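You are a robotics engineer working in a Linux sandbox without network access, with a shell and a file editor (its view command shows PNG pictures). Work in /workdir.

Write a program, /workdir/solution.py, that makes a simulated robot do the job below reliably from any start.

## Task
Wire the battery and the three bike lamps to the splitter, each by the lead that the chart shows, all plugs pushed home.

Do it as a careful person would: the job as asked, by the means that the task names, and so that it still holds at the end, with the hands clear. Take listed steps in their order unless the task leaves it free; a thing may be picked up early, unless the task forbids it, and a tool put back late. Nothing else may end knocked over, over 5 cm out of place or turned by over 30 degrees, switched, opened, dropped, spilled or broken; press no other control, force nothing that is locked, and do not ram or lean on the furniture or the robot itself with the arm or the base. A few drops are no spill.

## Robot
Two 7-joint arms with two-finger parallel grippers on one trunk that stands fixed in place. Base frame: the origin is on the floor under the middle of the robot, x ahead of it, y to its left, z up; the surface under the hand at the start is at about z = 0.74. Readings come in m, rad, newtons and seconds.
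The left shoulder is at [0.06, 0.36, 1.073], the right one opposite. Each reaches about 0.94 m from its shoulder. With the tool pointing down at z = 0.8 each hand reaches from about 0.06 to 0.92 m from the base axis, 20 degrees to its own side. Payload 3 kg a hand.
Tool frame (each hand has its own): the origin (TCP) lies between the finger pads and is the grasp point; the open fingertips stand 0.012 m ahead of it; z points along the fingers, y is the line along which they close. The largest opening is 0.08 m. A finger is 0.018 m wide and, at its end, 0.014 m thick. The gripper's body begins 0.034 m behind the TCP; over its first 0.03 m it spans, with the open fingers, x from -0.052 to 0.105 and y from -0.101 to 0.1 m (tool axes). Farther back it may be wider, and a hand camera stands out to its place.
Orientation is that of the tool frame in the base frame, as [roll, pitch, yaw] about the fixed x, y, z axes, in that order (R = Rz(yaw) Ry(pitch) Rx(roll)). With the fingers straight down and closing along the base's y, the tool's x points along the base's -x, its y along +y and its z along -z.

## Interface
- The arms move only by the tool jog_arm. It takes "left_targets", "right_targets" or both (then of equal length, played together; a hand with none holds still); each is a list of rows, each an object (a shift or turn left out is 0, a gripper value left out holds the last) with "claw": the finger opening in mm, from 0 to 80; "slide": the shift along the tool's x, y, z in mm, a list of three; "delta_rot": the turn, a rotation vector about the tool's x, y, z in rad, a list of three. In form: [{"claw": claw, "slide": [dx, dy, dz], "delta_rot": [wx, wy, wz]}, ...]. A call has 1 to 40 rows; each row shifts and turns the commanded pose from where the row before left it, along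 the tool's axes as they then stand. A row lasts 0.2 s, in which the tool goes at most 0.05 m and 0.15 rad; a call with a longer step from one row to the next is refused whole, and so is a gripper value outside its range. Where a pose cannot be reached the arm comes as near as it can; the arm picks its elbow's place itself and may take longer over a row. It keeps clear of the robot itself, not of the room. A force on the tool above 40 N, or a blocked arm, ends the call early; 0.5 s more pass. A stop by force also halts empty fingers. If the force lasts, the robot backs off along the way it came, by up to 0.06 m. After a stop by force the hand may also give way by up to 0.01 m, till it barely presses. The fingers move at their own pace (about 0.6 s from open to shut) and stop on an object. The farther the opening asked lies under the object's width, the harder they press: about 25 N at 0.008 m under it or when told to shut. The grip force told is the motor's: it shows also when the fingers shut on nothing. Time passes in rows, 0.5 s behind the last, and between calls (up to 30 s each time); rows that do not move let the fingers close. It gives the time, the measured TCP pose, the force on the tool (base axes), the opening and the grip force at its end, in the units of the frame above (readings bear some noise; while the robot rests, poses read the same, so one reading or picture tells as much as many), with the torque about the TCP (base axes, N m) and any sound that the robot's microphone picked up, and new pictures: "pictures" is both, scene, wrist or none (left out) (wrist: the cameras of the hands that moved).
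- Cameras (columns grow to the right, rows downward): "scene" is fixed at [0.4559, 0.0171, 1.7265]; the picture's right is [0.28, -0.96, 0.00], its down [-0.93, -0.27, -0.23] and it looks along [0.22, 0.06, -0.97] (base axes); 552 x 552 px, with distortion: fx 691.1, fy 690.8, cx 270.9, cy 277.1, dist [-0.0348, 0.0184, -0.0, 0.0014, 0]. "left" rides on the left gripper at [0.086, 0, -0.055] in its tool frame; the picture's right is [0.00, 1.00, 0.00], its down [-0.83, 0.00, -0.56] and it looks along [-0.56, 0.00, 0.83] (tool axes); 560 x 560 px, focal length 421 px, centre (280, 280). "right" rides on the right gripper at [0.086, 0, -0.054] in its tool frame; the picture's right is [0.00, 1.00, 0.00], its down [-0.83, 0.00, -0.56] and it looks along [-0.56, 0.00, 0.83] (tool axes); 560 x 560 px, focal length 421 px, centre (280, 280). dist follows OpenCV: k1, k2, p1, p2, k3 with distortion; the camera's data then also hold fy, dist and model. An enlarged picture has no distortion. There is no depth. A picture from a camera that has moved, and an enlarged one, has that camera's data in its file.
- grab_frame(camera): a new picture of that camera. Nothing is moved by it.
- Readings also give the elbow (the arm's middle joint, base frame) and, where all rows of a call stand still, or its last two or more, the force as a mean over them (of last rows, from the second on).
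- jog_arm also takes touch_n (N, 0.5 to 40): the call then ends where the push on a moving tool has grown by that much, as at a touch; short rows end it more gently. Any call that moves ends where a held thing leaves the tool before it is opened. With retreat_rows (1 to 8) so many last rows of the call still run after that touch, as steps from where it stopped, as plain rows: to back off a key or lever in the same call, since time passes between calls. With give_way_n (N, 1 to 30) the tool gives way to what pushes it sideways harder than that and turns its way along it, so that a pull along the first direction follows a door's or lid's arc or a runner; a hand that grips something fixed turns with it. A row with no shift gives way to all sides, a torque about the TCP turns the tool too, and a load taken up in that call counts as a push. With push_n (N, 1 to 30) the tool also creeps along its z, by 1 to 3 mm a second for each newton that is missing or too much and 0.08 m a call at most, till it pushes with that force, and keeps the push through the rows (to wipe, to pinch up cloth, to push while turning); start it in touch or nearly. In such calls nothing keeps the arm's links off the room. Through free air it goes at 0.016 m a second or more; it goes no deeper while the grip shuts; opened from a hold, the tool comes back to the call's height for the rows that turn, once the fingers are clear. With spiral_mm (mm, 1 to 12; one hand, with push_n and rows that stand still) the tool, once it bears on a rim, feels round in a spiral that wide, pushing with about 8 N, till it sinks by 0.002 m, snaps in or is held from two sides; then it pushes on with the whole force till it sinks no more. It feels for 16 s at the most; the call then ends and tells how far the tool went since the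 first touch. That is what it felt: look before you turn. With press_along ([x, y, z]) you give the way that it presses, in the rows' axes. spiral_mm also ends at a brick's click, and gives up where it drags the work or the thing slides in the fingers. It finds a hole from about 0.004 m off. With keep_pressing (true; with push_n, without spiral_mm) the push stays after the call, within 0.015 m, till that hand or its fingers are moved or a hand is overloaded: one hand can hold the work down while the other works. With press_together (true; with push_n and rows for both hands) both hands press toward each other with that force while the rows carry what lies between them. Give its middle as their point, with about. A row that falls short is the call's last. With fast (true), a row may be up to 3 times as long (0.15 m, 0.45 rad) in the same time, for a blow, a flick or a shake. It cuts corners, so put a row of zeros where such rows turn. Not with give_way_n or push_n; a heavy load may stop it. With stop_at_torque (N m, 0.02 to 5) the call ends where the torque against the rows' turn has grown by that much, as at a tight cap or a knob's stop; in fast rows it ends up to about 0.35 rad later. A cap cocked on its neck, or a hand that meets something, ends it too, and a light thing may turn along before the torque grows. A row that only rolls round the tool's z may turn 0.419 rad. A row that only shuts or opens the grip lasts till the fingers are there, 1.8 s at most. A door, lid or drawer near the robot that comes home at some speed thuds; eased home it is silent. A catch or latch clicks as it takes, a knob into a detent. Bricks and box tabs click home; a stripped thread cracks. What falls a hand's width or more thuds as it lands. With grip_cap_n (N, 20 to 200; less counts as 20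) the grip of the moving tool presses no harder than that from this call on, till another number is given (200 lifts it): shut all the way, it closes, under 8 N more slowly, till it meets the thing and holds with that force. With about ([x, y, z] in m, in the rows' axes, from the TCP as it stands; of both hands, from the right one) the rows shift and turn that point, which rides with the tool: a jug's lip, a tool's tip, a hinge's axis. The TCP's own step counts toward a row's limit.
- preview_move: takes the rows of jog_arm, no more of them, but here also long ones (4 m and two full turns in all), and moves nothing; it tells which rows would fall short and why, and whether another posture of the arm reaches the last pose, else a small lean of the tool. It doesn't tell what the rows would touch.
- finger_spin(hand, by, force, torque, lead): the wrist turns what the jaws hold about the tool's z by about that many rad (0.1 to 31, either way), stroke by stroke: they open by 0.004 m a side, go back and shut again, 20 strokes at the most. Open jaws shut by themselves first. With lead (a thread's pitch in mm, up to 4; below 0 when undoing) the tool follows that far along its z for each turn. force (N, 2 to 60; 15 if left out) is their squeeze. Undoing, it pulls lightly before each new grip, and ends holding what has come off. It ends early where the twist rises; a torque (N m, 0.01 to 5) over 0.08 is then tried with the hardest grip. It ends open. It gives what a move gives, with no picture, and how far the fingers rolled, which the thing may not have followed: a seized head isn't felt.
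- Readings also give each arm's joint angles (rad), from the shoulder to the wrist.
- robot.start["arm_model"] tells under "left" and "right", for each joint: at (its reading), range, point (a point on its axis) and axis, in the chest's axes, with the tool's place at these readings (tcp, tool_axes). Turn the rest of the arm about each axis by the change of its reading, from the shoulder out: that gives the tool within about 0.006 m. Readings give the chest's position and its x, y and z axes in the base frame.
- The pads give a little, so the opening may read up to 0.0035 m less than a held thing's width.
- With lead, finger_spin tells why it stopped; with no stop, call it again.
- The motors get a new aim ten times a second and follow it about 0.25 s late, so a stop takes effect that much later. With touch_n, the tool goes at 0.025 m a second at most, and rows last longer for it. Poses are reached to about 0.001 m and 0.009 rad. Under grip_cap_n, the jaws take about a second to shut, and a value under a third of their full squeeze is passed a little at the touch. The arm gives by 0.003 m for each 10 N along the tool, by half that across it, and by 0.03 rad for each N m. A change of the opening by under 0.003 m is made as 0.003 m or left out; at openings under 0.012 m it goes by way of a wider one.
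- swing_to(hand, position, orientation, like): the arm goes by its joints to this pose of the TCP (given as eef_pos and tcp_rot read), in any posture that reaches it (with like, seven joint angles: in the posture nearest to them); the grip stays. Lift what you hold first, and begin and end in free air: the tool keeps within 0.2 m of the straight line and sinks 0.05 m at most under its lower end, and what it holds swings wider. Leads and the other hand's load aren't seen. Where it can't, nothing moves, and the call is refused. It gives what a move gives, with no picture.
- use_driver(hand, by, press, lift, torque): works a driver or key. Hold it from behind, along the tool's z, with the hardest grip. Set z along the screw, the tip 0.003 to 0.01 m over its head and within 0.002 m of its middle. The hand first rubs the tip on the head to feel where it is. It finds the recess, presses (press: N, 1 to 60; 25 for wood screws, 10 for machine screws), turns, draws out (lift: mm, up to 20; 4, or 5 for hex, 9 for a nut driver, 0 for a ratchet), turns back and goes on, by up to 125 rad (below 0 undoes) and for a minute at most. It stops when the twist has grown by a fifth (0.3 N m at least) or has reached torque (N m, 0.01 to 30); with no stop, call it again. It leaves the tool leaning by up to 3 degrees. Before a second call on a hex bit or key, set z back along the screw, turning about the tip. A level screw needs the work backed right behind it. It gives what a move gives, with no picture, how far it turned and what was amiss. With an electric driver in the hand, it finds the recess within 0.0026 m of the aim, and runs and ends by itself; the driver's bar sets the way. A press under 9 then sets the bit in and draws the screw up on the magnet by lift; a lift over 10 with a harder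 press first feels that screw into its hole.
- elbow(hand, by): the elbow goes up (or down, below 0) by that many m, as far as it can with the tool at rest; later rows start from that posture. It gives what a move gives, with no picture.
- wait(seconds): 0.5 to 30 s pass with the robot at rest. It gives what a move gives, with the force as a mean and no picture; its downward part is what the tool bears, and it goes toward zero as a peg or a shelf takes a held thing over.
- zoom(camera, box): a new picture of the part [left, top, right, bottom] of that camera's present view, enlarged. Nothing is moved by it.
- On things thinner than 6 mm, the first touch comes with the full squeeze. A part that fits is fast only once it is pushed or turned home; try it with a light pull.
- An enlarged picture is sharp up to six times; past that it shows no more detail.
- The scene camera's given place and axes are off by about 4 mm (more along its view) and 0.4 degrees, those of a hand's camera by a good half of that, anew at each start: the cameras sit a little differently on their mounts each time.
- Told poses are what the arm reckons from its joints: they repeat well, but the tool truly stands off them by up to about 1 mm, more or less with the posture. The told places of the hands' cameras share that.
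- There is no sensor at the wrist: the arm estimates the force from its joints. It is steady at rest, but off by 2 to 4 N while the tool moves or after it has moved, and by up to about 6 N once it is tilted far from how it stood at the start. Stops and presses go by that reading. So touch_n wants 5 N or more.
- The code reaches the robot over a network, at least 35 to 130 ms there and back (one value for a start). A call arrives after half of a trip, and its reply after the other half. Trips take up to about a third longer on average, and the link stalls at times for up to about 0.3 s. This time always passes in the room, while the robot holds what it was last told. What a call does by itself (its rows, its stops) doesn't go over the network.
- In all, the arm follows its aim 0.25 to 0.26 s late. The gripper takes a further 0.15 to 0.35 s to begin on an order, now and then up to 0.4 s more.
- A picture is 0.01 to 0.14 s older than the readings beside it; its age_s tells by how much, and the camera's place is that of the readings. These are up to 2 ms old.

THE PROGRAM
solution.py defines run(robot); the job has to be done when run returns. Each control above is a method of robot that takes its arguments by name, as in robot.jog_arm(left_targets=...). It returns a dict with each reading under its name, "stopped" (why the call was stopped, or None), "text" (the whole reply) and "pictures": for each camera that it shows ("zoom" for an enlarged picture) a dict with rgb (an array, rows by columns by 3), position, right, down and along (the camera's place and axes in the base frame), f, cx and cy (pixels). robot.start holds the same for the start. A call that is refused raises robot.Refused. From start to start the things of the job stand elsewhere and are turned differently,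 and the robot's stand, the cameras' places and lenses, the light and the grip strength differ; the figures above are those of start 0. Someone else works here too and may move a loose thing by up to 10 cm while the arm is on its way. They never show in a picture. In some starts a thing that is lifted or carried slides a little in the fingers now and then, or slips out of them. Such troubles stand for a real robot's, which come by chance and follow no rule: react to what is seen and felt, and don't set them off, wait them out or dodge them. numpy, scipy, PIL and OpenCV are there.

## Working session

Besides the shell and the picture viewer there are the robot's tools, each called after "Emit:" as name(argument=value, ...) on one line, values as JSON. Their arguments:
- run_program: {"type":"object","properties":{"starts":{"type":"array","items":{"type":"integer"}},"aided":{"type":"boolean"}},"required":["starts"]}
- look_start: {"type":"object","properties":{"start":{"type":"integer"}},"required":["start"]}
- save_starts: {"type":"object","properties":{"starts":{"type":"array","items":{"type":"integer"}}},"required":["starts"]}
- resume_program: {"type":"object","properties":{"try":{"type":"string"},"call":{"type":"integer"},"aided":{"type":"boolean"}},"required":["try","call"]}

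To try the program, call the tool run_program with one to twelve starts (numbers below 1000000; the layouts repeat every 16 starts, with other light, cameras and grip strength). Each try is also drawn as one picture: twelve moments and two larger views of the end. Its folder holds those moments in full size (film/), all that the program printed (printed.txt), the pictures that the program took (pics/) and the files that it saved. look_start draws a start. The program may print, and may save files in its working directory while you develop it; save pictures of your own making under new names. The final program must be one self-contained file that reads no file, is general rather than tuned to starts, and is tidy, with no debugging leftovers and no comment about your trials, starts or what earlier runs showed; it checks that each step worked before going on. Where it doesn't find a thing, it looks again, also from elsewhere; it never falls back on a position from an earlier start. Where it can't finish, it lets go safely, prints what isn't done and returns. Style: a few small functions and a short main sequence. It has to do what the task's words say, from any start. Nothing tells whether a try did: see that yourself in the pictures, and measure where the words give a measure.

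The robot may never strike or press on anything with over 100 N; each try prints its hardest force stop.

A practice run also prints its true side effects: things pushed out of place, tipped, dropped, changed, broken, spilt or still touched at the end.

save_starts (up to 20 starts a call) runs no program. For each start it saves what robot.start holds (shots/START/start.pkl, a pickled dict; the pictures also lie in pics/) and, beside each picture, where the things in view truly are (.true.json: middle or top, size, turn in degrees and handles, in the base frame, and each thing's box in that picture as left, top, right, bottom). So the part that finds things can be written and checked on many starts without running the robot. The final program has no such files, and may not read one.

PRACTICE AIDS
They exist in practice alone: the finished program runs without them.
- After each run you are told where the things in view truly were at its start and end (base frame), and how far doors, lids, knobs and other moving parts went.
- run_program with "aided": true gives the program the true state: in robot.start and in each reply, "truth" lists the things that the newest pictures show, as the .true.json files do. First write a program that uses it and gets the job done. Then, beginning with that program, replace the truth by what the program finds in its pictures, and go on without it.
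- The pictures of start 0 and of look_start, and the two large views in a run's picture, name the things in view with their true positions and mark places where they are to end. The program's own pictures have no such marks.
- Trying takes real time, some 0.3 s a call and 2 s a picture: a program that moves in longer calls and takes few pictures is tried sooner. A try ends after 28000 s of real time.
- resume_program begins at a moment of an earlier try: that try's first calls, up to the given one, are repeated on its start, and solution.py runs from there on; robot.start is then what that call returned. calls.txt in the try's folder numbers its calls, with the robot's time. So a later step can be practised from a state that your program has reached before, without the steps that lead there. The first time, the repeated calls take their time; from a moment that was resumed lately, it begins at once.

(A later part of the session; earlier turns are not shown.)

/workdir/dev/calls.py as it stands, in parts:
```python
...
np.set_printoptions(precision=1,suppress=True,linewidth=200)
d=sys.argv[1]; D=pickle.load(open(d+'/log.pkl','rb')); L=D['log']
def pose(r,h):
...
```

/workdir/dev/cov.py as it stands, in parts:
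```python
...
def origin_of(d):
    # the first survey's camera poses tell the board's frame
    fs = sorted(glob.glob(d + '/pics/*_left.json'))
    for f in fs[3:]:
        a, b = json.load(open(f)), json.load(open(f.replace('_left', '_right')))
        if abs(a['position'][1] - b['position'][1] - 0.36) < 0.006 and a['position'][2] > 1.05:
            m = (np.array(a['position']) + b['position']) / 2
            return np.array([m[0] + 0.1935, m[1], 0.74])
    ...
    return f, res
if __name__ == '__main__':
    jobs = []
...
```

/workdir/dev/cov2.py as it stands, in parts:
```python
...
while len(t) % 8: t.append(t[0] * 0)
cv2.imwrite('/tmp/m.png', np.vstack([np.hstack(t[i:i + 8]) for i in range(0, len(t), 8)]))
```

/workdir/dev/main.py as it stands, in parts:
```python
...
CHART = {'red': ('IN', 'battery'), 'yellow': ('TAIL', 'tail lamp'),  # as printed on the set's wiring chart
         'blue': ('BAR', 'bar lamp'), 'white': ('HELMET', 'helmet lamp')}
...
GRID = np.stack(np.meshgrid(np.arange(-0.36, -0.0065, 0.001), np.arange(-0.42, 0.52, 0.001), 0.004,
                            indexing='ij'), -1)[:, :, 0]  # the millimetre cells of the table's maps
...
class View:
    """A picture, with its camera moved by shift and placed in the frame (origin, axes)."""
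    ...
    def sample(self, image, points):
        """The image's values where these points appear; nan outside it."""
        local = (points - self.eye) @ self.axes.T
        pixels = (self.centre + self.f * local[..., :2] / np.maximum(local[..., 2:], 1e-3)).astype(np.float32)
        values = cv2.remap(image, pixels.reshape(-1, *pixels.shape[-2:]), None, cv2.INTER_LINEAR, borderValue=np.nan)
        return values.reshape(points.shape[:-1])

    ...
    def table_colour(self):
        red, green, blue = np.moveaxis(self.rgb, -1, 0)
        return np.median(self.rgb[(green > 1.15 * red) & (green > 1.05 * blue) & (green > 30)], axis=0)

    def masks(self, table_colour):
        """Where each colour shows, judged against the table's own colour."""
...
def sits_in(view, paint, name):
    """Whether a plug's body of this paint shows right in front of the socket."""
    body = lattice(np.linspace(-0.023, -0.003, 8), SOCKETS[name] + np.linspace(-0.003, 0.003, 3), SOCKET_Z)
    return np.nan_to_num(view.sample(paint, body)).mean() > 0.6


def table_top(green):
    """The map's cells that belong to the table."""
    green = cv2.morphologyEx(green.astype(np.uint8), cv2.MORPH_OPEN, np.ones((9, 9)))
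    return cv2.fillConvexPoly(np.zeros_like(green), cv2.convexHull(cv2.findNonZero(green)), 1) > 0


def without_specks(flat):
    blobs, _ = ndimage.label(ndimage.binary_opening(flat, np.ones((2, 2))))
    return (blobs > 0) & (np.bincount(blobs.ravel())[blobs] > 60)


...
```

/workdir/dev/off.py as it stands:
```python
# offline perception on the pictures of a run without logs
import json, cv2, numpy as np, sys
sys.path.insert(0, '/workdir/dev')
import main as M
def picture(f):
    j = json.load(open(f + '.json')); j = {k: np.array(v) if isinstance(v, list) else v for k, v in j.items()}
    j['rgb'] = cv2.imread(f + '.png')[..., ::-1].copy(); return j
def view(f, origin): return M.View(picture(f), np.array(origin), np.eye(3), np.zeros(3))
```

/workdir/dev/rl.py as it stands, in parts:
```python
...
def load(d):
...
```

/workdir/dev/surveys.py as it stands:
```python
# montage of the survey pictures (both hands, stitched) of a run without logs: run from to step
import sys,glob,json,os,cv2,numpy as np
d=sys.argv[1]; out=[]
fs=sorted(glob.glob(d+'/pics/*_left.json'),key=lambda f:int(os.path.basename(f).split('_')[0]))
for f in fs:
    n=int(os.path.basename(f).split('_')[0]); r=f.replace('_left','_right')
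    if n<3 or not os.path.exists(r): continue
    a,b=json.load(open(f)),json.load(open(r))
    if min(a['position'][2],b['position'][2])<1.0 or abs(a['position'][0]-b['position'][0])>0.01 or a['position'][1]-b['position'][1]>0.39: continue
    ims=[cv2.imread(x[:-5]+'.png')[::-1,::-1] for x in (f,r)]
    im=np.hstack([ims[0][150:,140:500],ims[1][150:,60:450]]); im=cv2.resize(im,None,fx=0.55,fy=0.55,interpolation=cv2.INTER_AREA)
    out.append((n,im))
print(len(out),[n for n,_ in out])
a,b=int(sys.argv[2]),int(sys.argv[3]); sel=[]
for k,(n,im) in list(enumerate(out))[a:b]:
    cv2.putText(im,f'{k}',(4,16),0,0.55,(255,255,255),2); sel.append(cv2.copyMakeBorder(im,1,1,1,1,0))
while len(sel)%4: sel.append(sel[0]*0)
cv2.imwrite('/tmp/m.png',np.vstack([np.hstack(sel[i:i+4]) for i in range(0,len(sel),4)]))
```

```bash
cd /workdir && cat > dev/prewire.py <<'EOF'
# for each run: the last survey before any plug is seated, and the one after the first lead is in
import sys, glob, os, json; sys.path.insert(0, 'dev')
from off import *
from cov import origin_of
def surveys(d):
    out = []
    for f in sorted(glob.glob(d + '/pics/*_left.json'))[3:]:
        r = f.replace('_left', '_right')
        if not os.path.exists(r): continue
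        a, b = json.load(open(f)), json.load(open(r))
        if min(a['position'][2], b['position'][2]) > 1.05 and abs(a['position'][0] - b['position'][0]) < 0.01: out.append(f[:-5])
    return out
def seated(f, o):
    n = set()
    for h in ('left', 'right'):
        v = view(f.replace('_left', '_' + h), o); m = v.masks(v.table_colour())
        n |= {name for c, names in M.CHART.items() for name in names if M.sits_in(v, m[c], name)}
    return n
def tile(f, text, s=0.42):
    ims = [cv2.imread(x + '.png')[::-1, ::-1] for x in (f, f.replace('_left', '_right'))]
    im = np.hstack([ims[0][150:530, 140:500], ims[1][150:530, 60:450]]); im = cv2.resize(im, None, fx=s, fy=s, interpolation=cv2.INTER_AREA)
    cv2.putText(im, text, (4, 34), 0, 0.45, (255, 255, 255), 1); return cv2.copyMakeBorder(im, 1, 1, 1, 1, 0)
if __name__ == '__main__':
    T = []
    for d in sys.argv[1:]:
        o = origin_of(d); S = surveys(d)
        k = next((i for i, f in enumerate(S) if seated(f, o)), None)
        if k is None: continue
        st = int(d.split('start')[1])
        T += [tile(S[k - 1], f'{st} L{st % 16} n={k - 1}'), tile(S[k], f'of {len(S)}')]
    while len(T) % 6: T.append(T[0] * 0)
    cv2.imwrite('/tmp/m.png', np.vstack([np.hstack(T[i:i + 6]) for i in range(0, len(T), 6)]))
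EOF
time python dev/prewire.py runs/052_* runs/041_* && cp /tmp/m.png /tmp/m1.png
```

```text
real	0m16.531s
user	0m13.915s
sys	0m2.113s
```

View /tmp/m1.png

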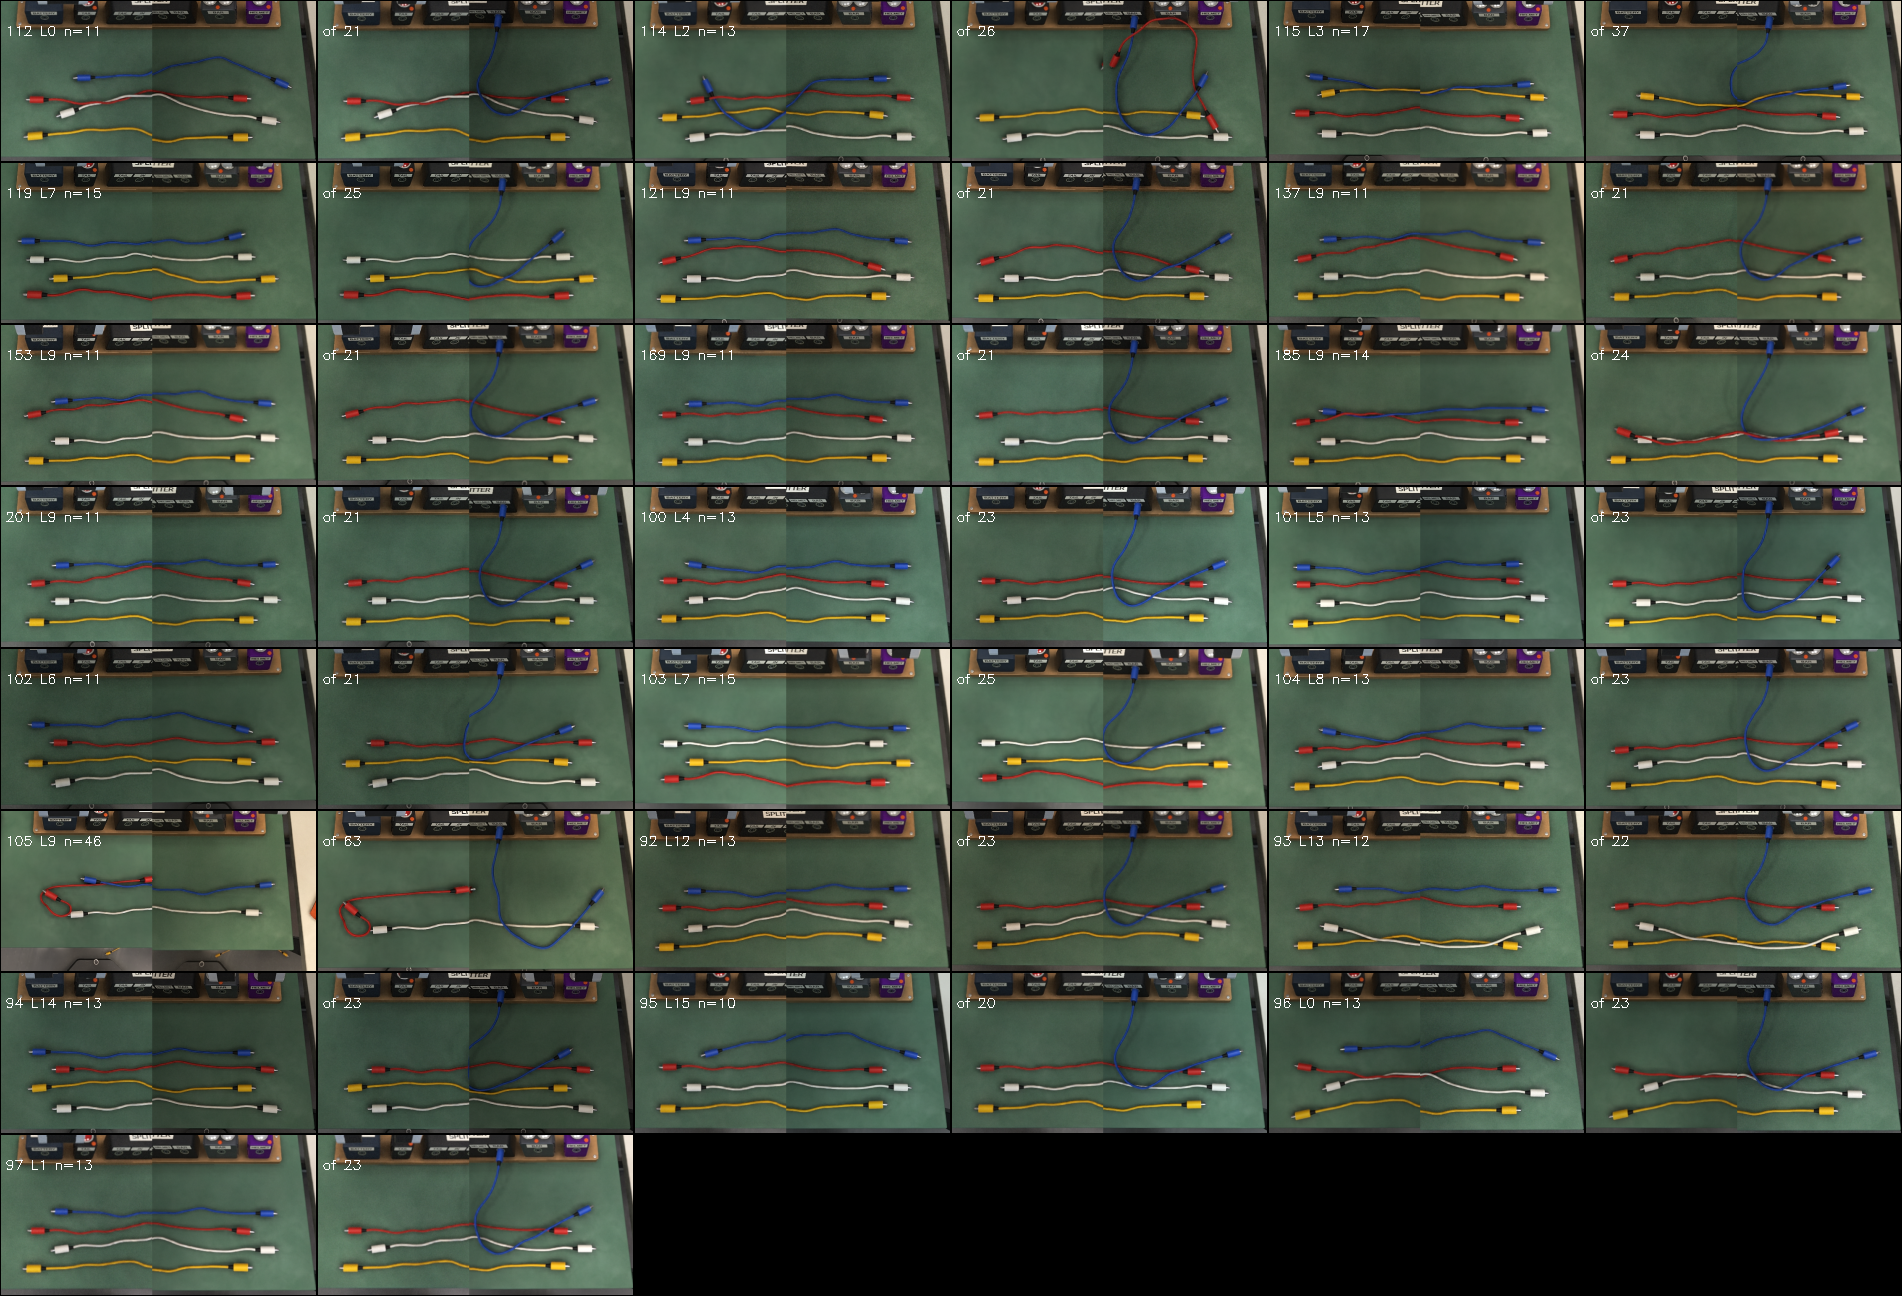

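```bash
cd /workdir && python dev/surveys.py runs/052_start115 6 34 && cp /tmp/m.png /tmp/m1.png; grep -E 'move|trouble' runs/052_start115/notes.txt | cut -d' ' -f2- | sed -n 7,42p
```

```text
36 [3, 16, 30, 37, 50, 57, 71, 79, 90, 97, 108, 114, 125, 136, 148, 159, 169, 185, 193, 200, 208, 220, 235, 246, 257, 272, 283, 295, 310, 319, 330, 345, 359, 374, 389, 457]
#52] move rake L c=0.00 y(-101,241,76) at(-75,233,0) to(-110,217)
#58] move carry_plug L c=-0.08 y(-123,241,90) at(-123,239,90) to(-156,222)
#67] move rake R c=0.11 b(-35,-247,-91) at(-20,-212,0) to(-110,-198)
#72] move carry_plug L c=-0.01 b(-137,-232,-116) at(-136,-230,-116) to(-121,-235)
#81] move rake R c=0.03 y(-39,-151,-67) at(-20,-144,0) to(-110,-134)
#86] move carry_plug R c=-0.03 y(-125,-160,-93) at(-125,-158,-93) to(-156,-224)
#96] move carry_plug R c=-0.01 b(-172,-313,-94) at(-172,-311,-94) to(-121,-245)
#105] move carry_cable L c=0.09 b(-36,93,35) at(-75,66,23) to(-121,224)
#115] move carry_cable R c=-0.01 y(-172,199,115) at(-157,164,110) to(-156,197)
#125] move carry_plug L c=-0.06 y(-160,-198,-107) at(-160,-196,-117) to(-156,-224)
#134] move plug_in L c=-0.04 b(-120,202,83) at(-120,200,83) to(0,-57)
#148] move plug_in R c=0.07 b(-137,-201,-82) at(-137,-199,-92) to(0,-133)
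#152] trouble the fingers came down on something
#155] move carry_plug R c=0.10 b(-139,-202,-72) at(-139,-200,-82) to(-188,-217)
#159] trouble the fingers came down on something
#162] move plug_in R c=0.06 b(-138,-202,-72) at(-139,-200,-82) to(0,-133)
#166] trouble the fingers came down on something
#169] move carry_cable R c=0.21 b(-138,-203,-70) at(-162,-122,-81) to(-188,-217)
#180] move plug_in R c=-0.04 b(-177,-217,-83) at(-178,-215,-83) to(0,-133)
#194] move carry_cable R c=0.31 y(-209,-244,-96) at(-155,28,-95) to(-146,-206)
#204] move carry_cable R c=0.14 y(-207,-190,-120) at(-182,-142,-101) to(-146,-212)
#214] move plug_in L c=0.04 y(-169,-206,-120) at(-168,-204,-130) to(0,57)
#228] move carry_cable L c=0.14 y(-43,78,-67) at(-92,146,-17) to(-148,200)
#238] move carry_cable R c=0.08 y(-173,196,138) at(-139,165,131) to(-148,200)
#249] move plug_in R c=-0.04 y(-145,203,124) at(-144,202,124) to(0,128)
#263] move carry_plug R c=0.00 r(-140,-201,-87) at(-140,-199,-87) to(-150,-200)
#272] move carry_cable R c=0.07 r(-150,-202,-90) at(-148,-164,-95) to(-150,-200)
#282] move plug_in L c=-0.04 r(-148,-200,-86) at(-148,-198,-86) to(0,19)
#296] move plug_in L c=-0.04 r(-199,208,80) at(-199,206,80) to(0,212)
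#310] move plug_in L c=-0.04 w(-225,177,88) at(-225,175,88) to(0,-19)
#324] move plug_in R c=-0.04 w(-225,-229,-64) at(-225,-227,-64) to(0,-212)
```

View /tmp/m1.png

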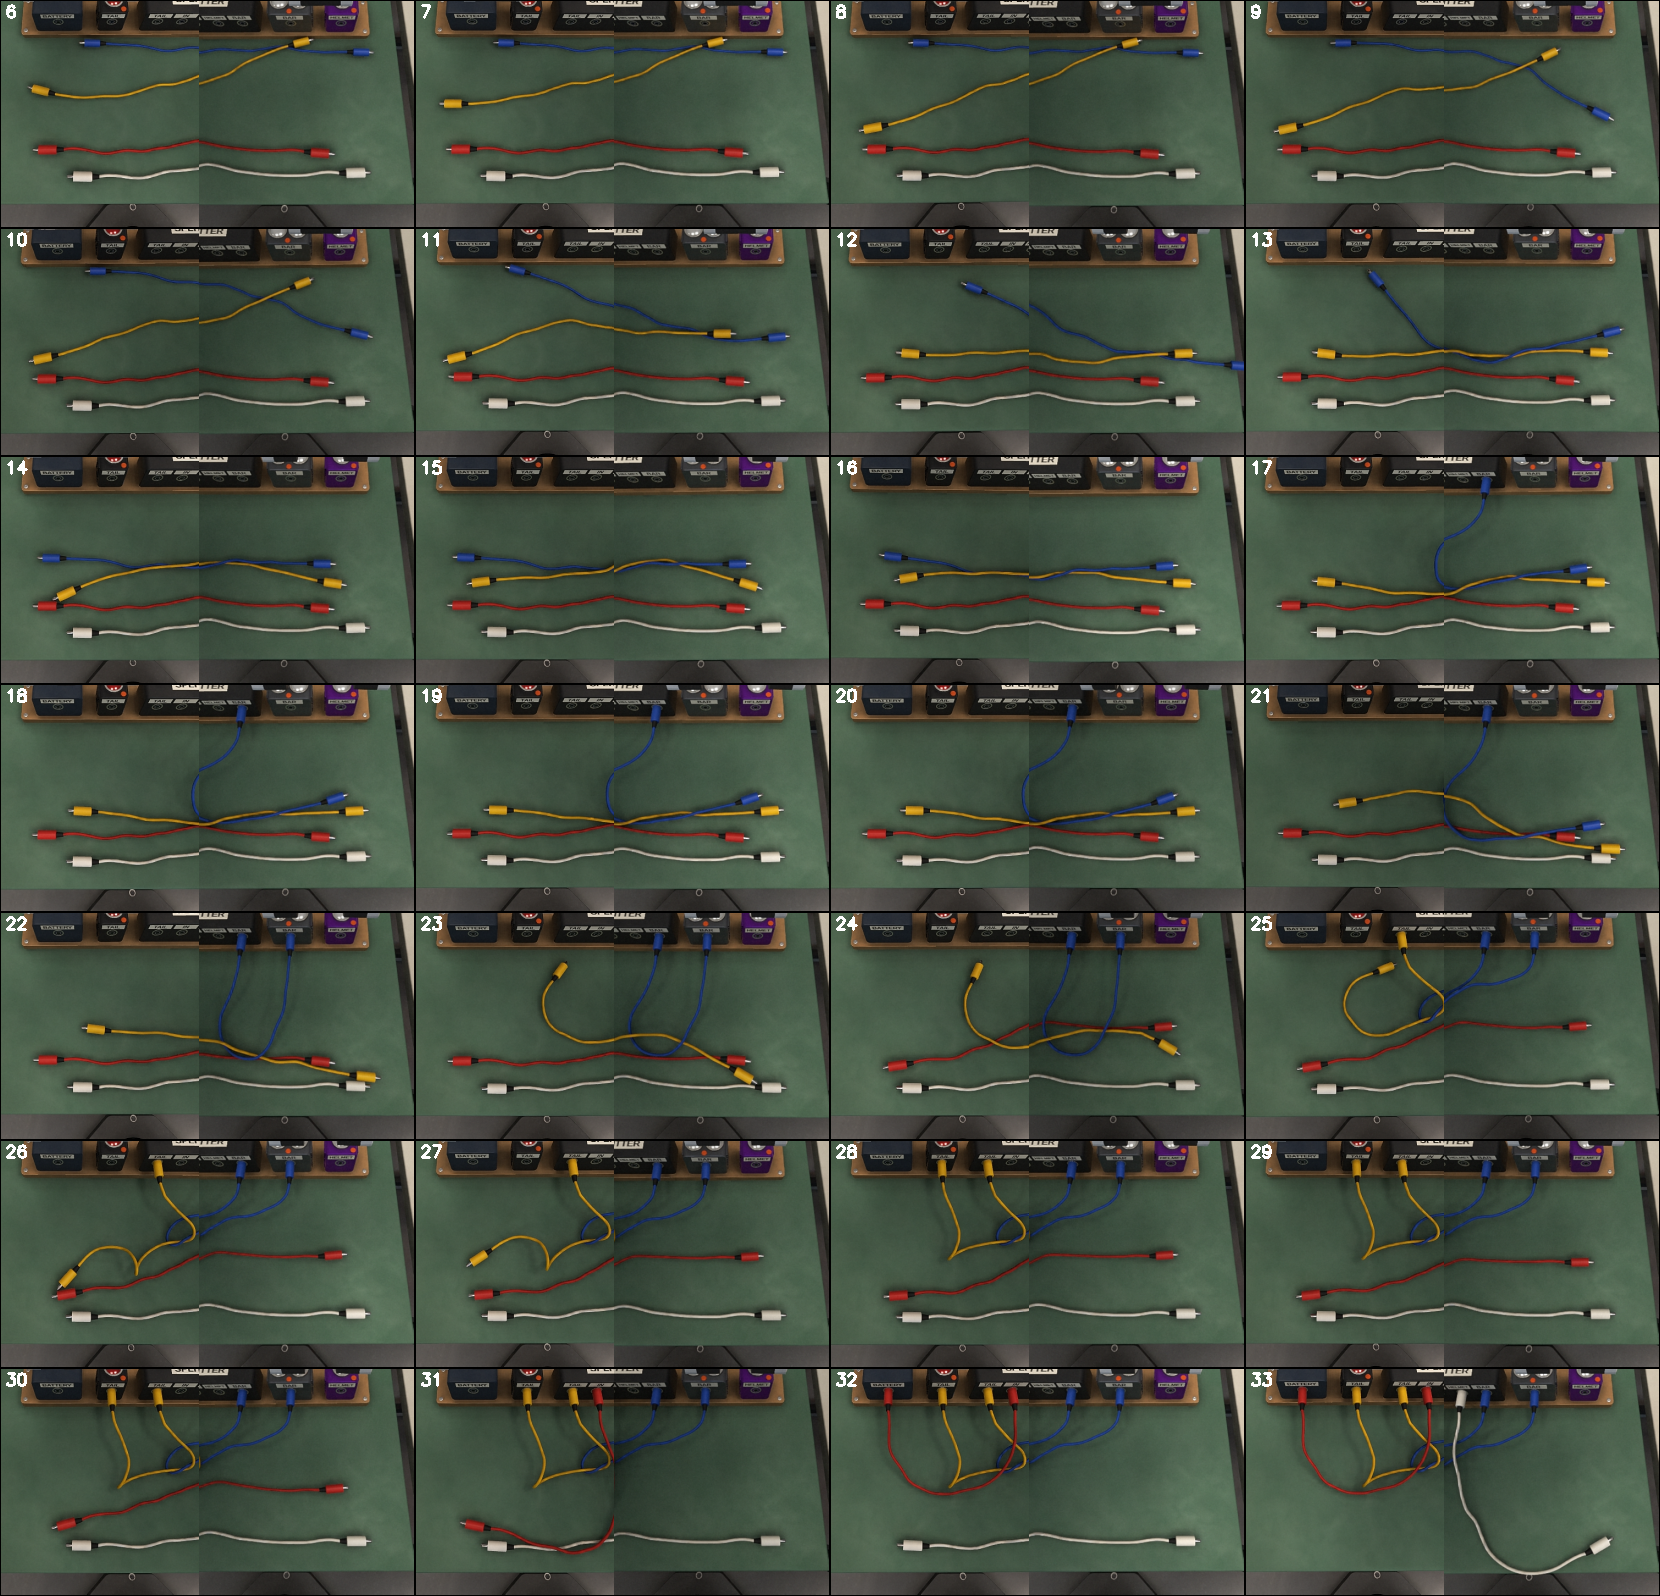

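```bash
cd /workdir && for d in runs/04[2-9]_* runs/05[01]_*; do echo "== $d"; grep -B1 -A7 'draw_out' $d/notes.txt | grep -E 'map|draw_out|trouble' | cut -c1-170; done
```

```text
== runs/042_start105
== runs/043_start105
== runs/044_start105
== runs/045_start105
== runs/046_start105
== runs/047_start105
== runs/048_start105
== runs/049_start73
[226s #5] map 0 r(-169,-168,-106) r(-160,227,97) y(-221,-179,-90) y(-225,224,90) b(-118,-257,-88) b(-136,159,?) w(-188,-227,-91) w(-189,178,91)
[226s #5] move draw_out R c=0.00 b(-118,-257,-88) at(-118,-255,-88) to(-121,-224)
[260s #16] map 1 r(-166,-172,-107) r(-153,226,102) y(-222,-179,-92) y(-225,224,90) b(-127,-228,-84) b(-130,175,94) w(-188,-227,-96) w(-189,178,91)
[260s #16] move draw_out L c=0.00 r(-153,226,102) at(-153,224,102) to(-156,224)
[294s #26] map 2 r(-155,-177,-90) r(-162,225,87) y(-221,-179,-92) y(-226,224,90) b(-130,-227,-77) b(-135,175,96) w(-188,-227,-97) w(-190,178,91)
[294s #26] move draw_out L c=0.03 w(-190,178,91) at(-190,176,91) to(-191,176)
[333s #38] map 3 r(-156,-177,-92) r(-157,225,81) y(-222,-179,-90) y(-225,224,90) b(-130,-226,-77) b(-135,176,95) w(-234,-224,-93) w(-188,178,92)
[333s #38] move draw_out R c=0.04 y(-222,-179,-90) at(-222,-177,-90) to(-226,-176)
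[351s #44] trouble a hand fell short
[357s #48] map 4 r(-157,-179,-91) r(-157,226,80) y(-7,-221,?) y(-243,-74,76) b(-131,-230,104) b(-135,176,96) w(-245,-242,-98) w(-193,161,90)
== runs/050_start105
== runs/051_start73grep: runs/042_start105/notes.txt: No such file or directory
grep: runs/043_start105/notes.txt: No such file or directory
grep: runs/044_start105/notes.txt: No such file or directory
grep: runs/045_start105/notes.txt: No such file or directory
```

```bash
cd /workdir && cat > dev/joined.py <<'EOF'
# cache the joined colour maps of all surveys of runs with logs
import sys, glob, os, json, pickle; sys.path.insert(0, 'dev')
from off import *
from prewire import surveys
from scipy import ndimage
from multiprocessing import Pool
def job(d):
    D = pickle.load(open(d + '/log.pkl', 'rb')); out = []
    for f in surveys(d):
        views = {h: M.View(picture(f.replace('_left', '_' + h)), D['origin'], D['axes'], D['shift'][h]) for h in M.SIDE}
        masks = {h: v.masks(v.table_colour()) for h, v in views.items()}
        flat = {h: {n: views[h].sample(m, M.GRID) for n, m in masks[h].items()} for h in M.SIDE}
        by_left = np.isnan(flat['right']['table']) | (M.GRID[..., 1] > 0) & ~np.isnan(flat['left']['table'])
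        joined = {n: np.where(by_left, flat['left'][n], flat['right'][n]) > 0.5 for n in flat['left']}
        inner = ndimage.binary_erosion(M.table_top(joined['table']), iterations=4, border_value=1)
        seated = {n for c, names in M.CHART.items() for n in names if any(M.sits_in(views[h], masks[h][c], n) for h in M.SIDE)}
        maps = {n: np.packbits(M.without_specks(joined[n] & inner) if n in M.CHART else joined[n] & inner) for n in joined}
        out.append((d, f, seated, maps))
    return out
if __name__ == '__main__':
    with Pool(2) as p: res = sum(p.map(job, sys.argv[2:], 1), [])
    pickle.dump(res, open(sys.argv[1], 'wb')); print(len(res))
EOF
ls -d runs/*/log.pkl | awk -F/ '{print $2}' | tr '\n' ' '
```

```text
002_start0 004_start1 004_start2 004_start3 004_start5 004_start6 004_start9 005_start0 005_start1 005_start2 005_start3 006_start15 007_start0 007_start1 007_start2 007_start3 008_start1 008_start15 009_start1 010_start4 010_start5 010_start6 010_start7 011_start20 011_start21 011_start22 011_start23 011_start24 011_start26 011_start27 011_start28 012_start16 012_start17 012_start18 012_start20 012_start25 012_start29 012_start30 012_start31 013_start32 013_start35 013_start37 013_start47 014_start48 014_start49 014_start50 014_start51 014_start52 014_start53 014_start54 014_start55 015_start35 016_start35 018_start57 019_start57 020_start57 021_start57 022_start57 023_start31346 023_start57 023_start60 023_start62 025_start18 025_start37 025_start52 025_start62 026_start57 032_start60 032_start62 032_start66 032_start67 033_start72 033_start73 033_start74 033_start75 033_start76 033_start77 033_start78 033_start79 033_start82 033_start83 035_start75 037_start98 038_start85 039_start90 040_start90 046_start105 047_start105 048_start105 049_start73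 050_start105 051_start73 052_start112 052_start114 052_start115 052_start119 052_start121 052_start137 052_start153 052_start169 052_start185 052_start201 
```

```bash
cd /workdir && time python dev/joined.py /tmp/joined.pkl runs/052_* runs/033_* runs/032_* runs/025_* runs/014_*
```

```text
849
real	1m48.542s
user	3m11.241s
sys	0m14.475s
```

```bash
cd /workdir && cat > dev/over.py <<'EOF'
import sys, pickle; sys.path.insert(0, 'dev')
from off import *
from prewire import tile
from scipy import ndimage
res = pickle.load(open('/tmp/joined.pkl', 'rb')); sh = M.GRID.shape[:2]
un = lambda b: np.unpackbits(b)[:sh[0] * sh[1]].reshape(sh).astype(bool)
def lies_on(upper, lower, sleeves, it=1):
    def pieces(bridge):
        return len(np.unique(ndimage.label(cv2.dilate((lower | bridge).view(np.uint8), None, iterations=it))[0][lower]))
    return pieces(sleeves | upper) < pieces(sleeves)
def overs(maps, it):
    m = {k: un(v) for k, v in maps.items()}
    return [a[0] + '>' + b[0] for a in M.CHART for b in M.CHART if a != b and lies_on(m[a], m[b], m['black'], it)]
if __name__ == '__main__':
    T = []
    for i, (d, f, seated, maps) in enumerate(res[:-1]):
        if not seated and res[i + 1][2] and res[i + 1][0] == d:
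            o1, o2 = overs(maps, 1), overs(maps, 2)
            T.append(tile(f, f"{d.split('start')[1]} {' '.join(o1)} | {' '.join(o2)}", 0.5)[30:])
            cv2.putText(T[-1], f"{d.split('start')[1]} {' '.join(o1)} | {' '.join(o2)}", (4, 22), 0, 0.5, (255, 255, 255), 1)
    while len(T) % 5: T.append(T[0] * 0)
    cv2.imwrite('/tmp/m.png', np.vstack([np.hstack(T[i:i + 5]) for i in range(0, len(T), 5)]))
EOF
python dev/over.py
```

```text
(no output)
```

View /tmp/m.png

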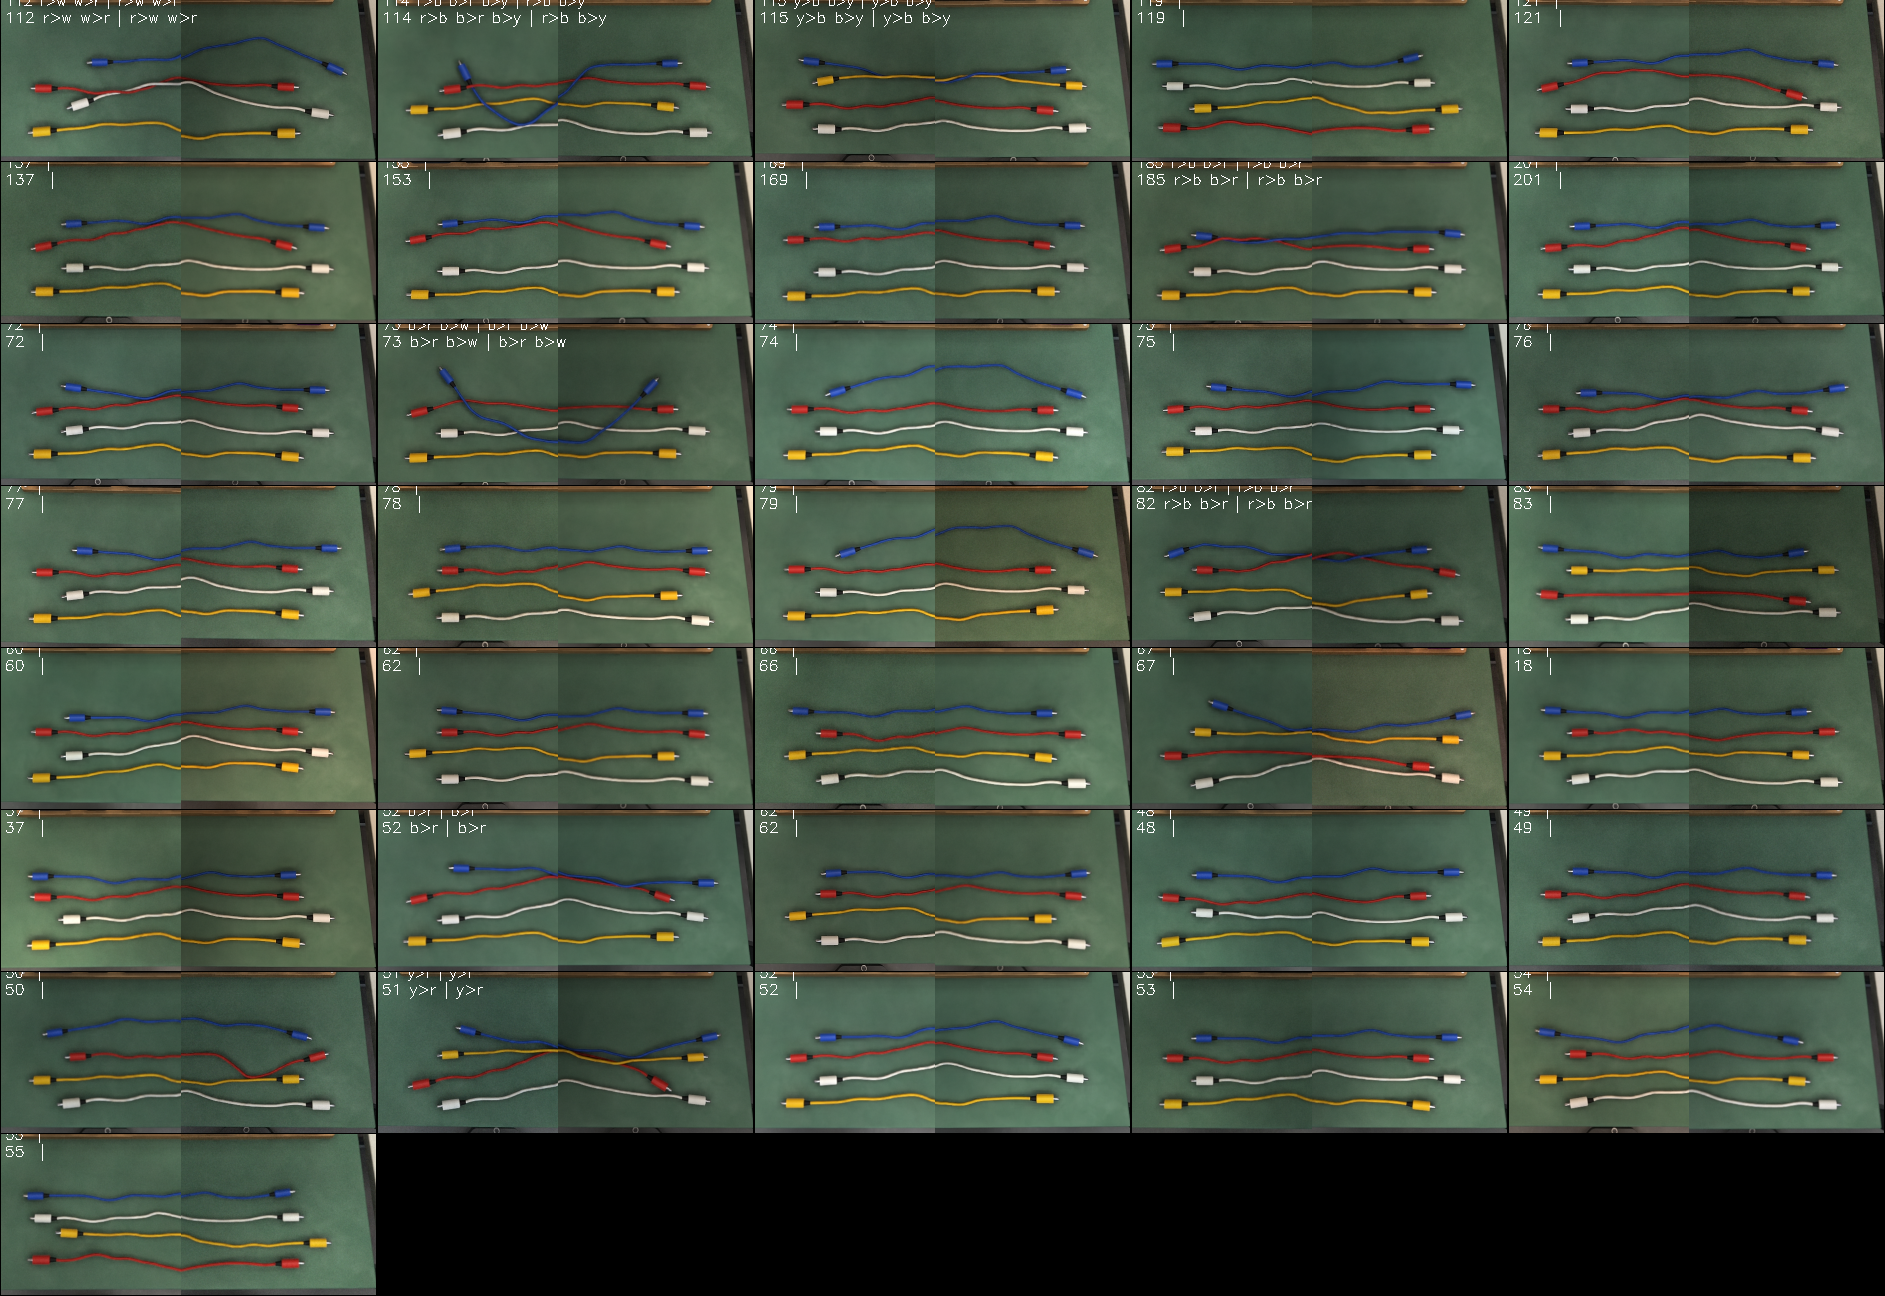

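```bash
cd /workdir && cat > /tmp/init.py <<'EOF'
import sys; sys.path.insert(0, 'dev')
from over import *
seen = {}; prev = None; T = {}
for d, f, seated, maps in res:
    if d != prev:
        st = int(d.split('start')[1]); m = {k: un(v) for k, v in maps.items()}
        order = sorted(M.CHART, key=lambda c: -M.GRID[m[c]][:, 0].mean())
        o = overs(maps, 1)
        seen.setdefault(st % 16, []).append((''.join(c[0] for c in order), ' '.join(o)))
        if st % 16 not in T:
            t = tile(f, '', 0.62)[:190]; cv2.putText(t, f"L{st % 16} {seen[st % 16][0]}", (4, 180), 0, 0.5, (255, 255, 255), 1); T[st % 16] = t
    prev = d
for k in sorted(seen): print(k, seen[k])
T = [T[k] for k in sorted(T)]
while len(T) % 4: T.append(T[0] * 0)
cv2.imwrite('/tmp/m.png', np.vstack([np.hstack(T[i:i + 4]) for i in range(0, len(T), 4)]))
EOF
python /tmp/init.py
```

```text
0 [('brwy', 'w>r'), ('brwy', 'w>r')]
1 [('brwy', '')]
2 [('bryw', 'b>r w>y'), ('bryw', 'b>r w>y'), ('bryw', 'b>r w>y'), ('bryw', 'b>r w>y'), ('bryw', 'b>r w>y')]
3 [('byrw', 'r>y y>b'), ('byrw', 'r>y y>b'), ('byrw', 'r>y y>b'), ('byrw', 'r>y y>b')]
4 [('brwy', 'y>w'), ('brwy', 'y>w')]
5 [('brwy', ''), ('brwy', '')]
6 [('bryw', 'w>y')]
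7 [('bwyr', 'r>y y>w'), ('bwyr', 'r>y y>w')]
8 [('brwy', '')]
9 [('brwy', 'r>b b>r'), ('brwy', 'r>b b>r'), ('brwy', 'r>b b>r'), ('brwy', 'r>b b>r'), ('brwy', 'r>b b>r'), ('brwy', 'r>b b>r'), ('brwy', 'r>b b>r')]
10 [('brwy', '')]
11 [('brwy', '')]
12 [('brwy', ''), ('brwy', '')]
13 [('brwy', '')]
14 [('bryw', 'w>y'), ('bryw', 'w>y'), ('bryw', 'w>y')]
15 [('brwy', '')]
```

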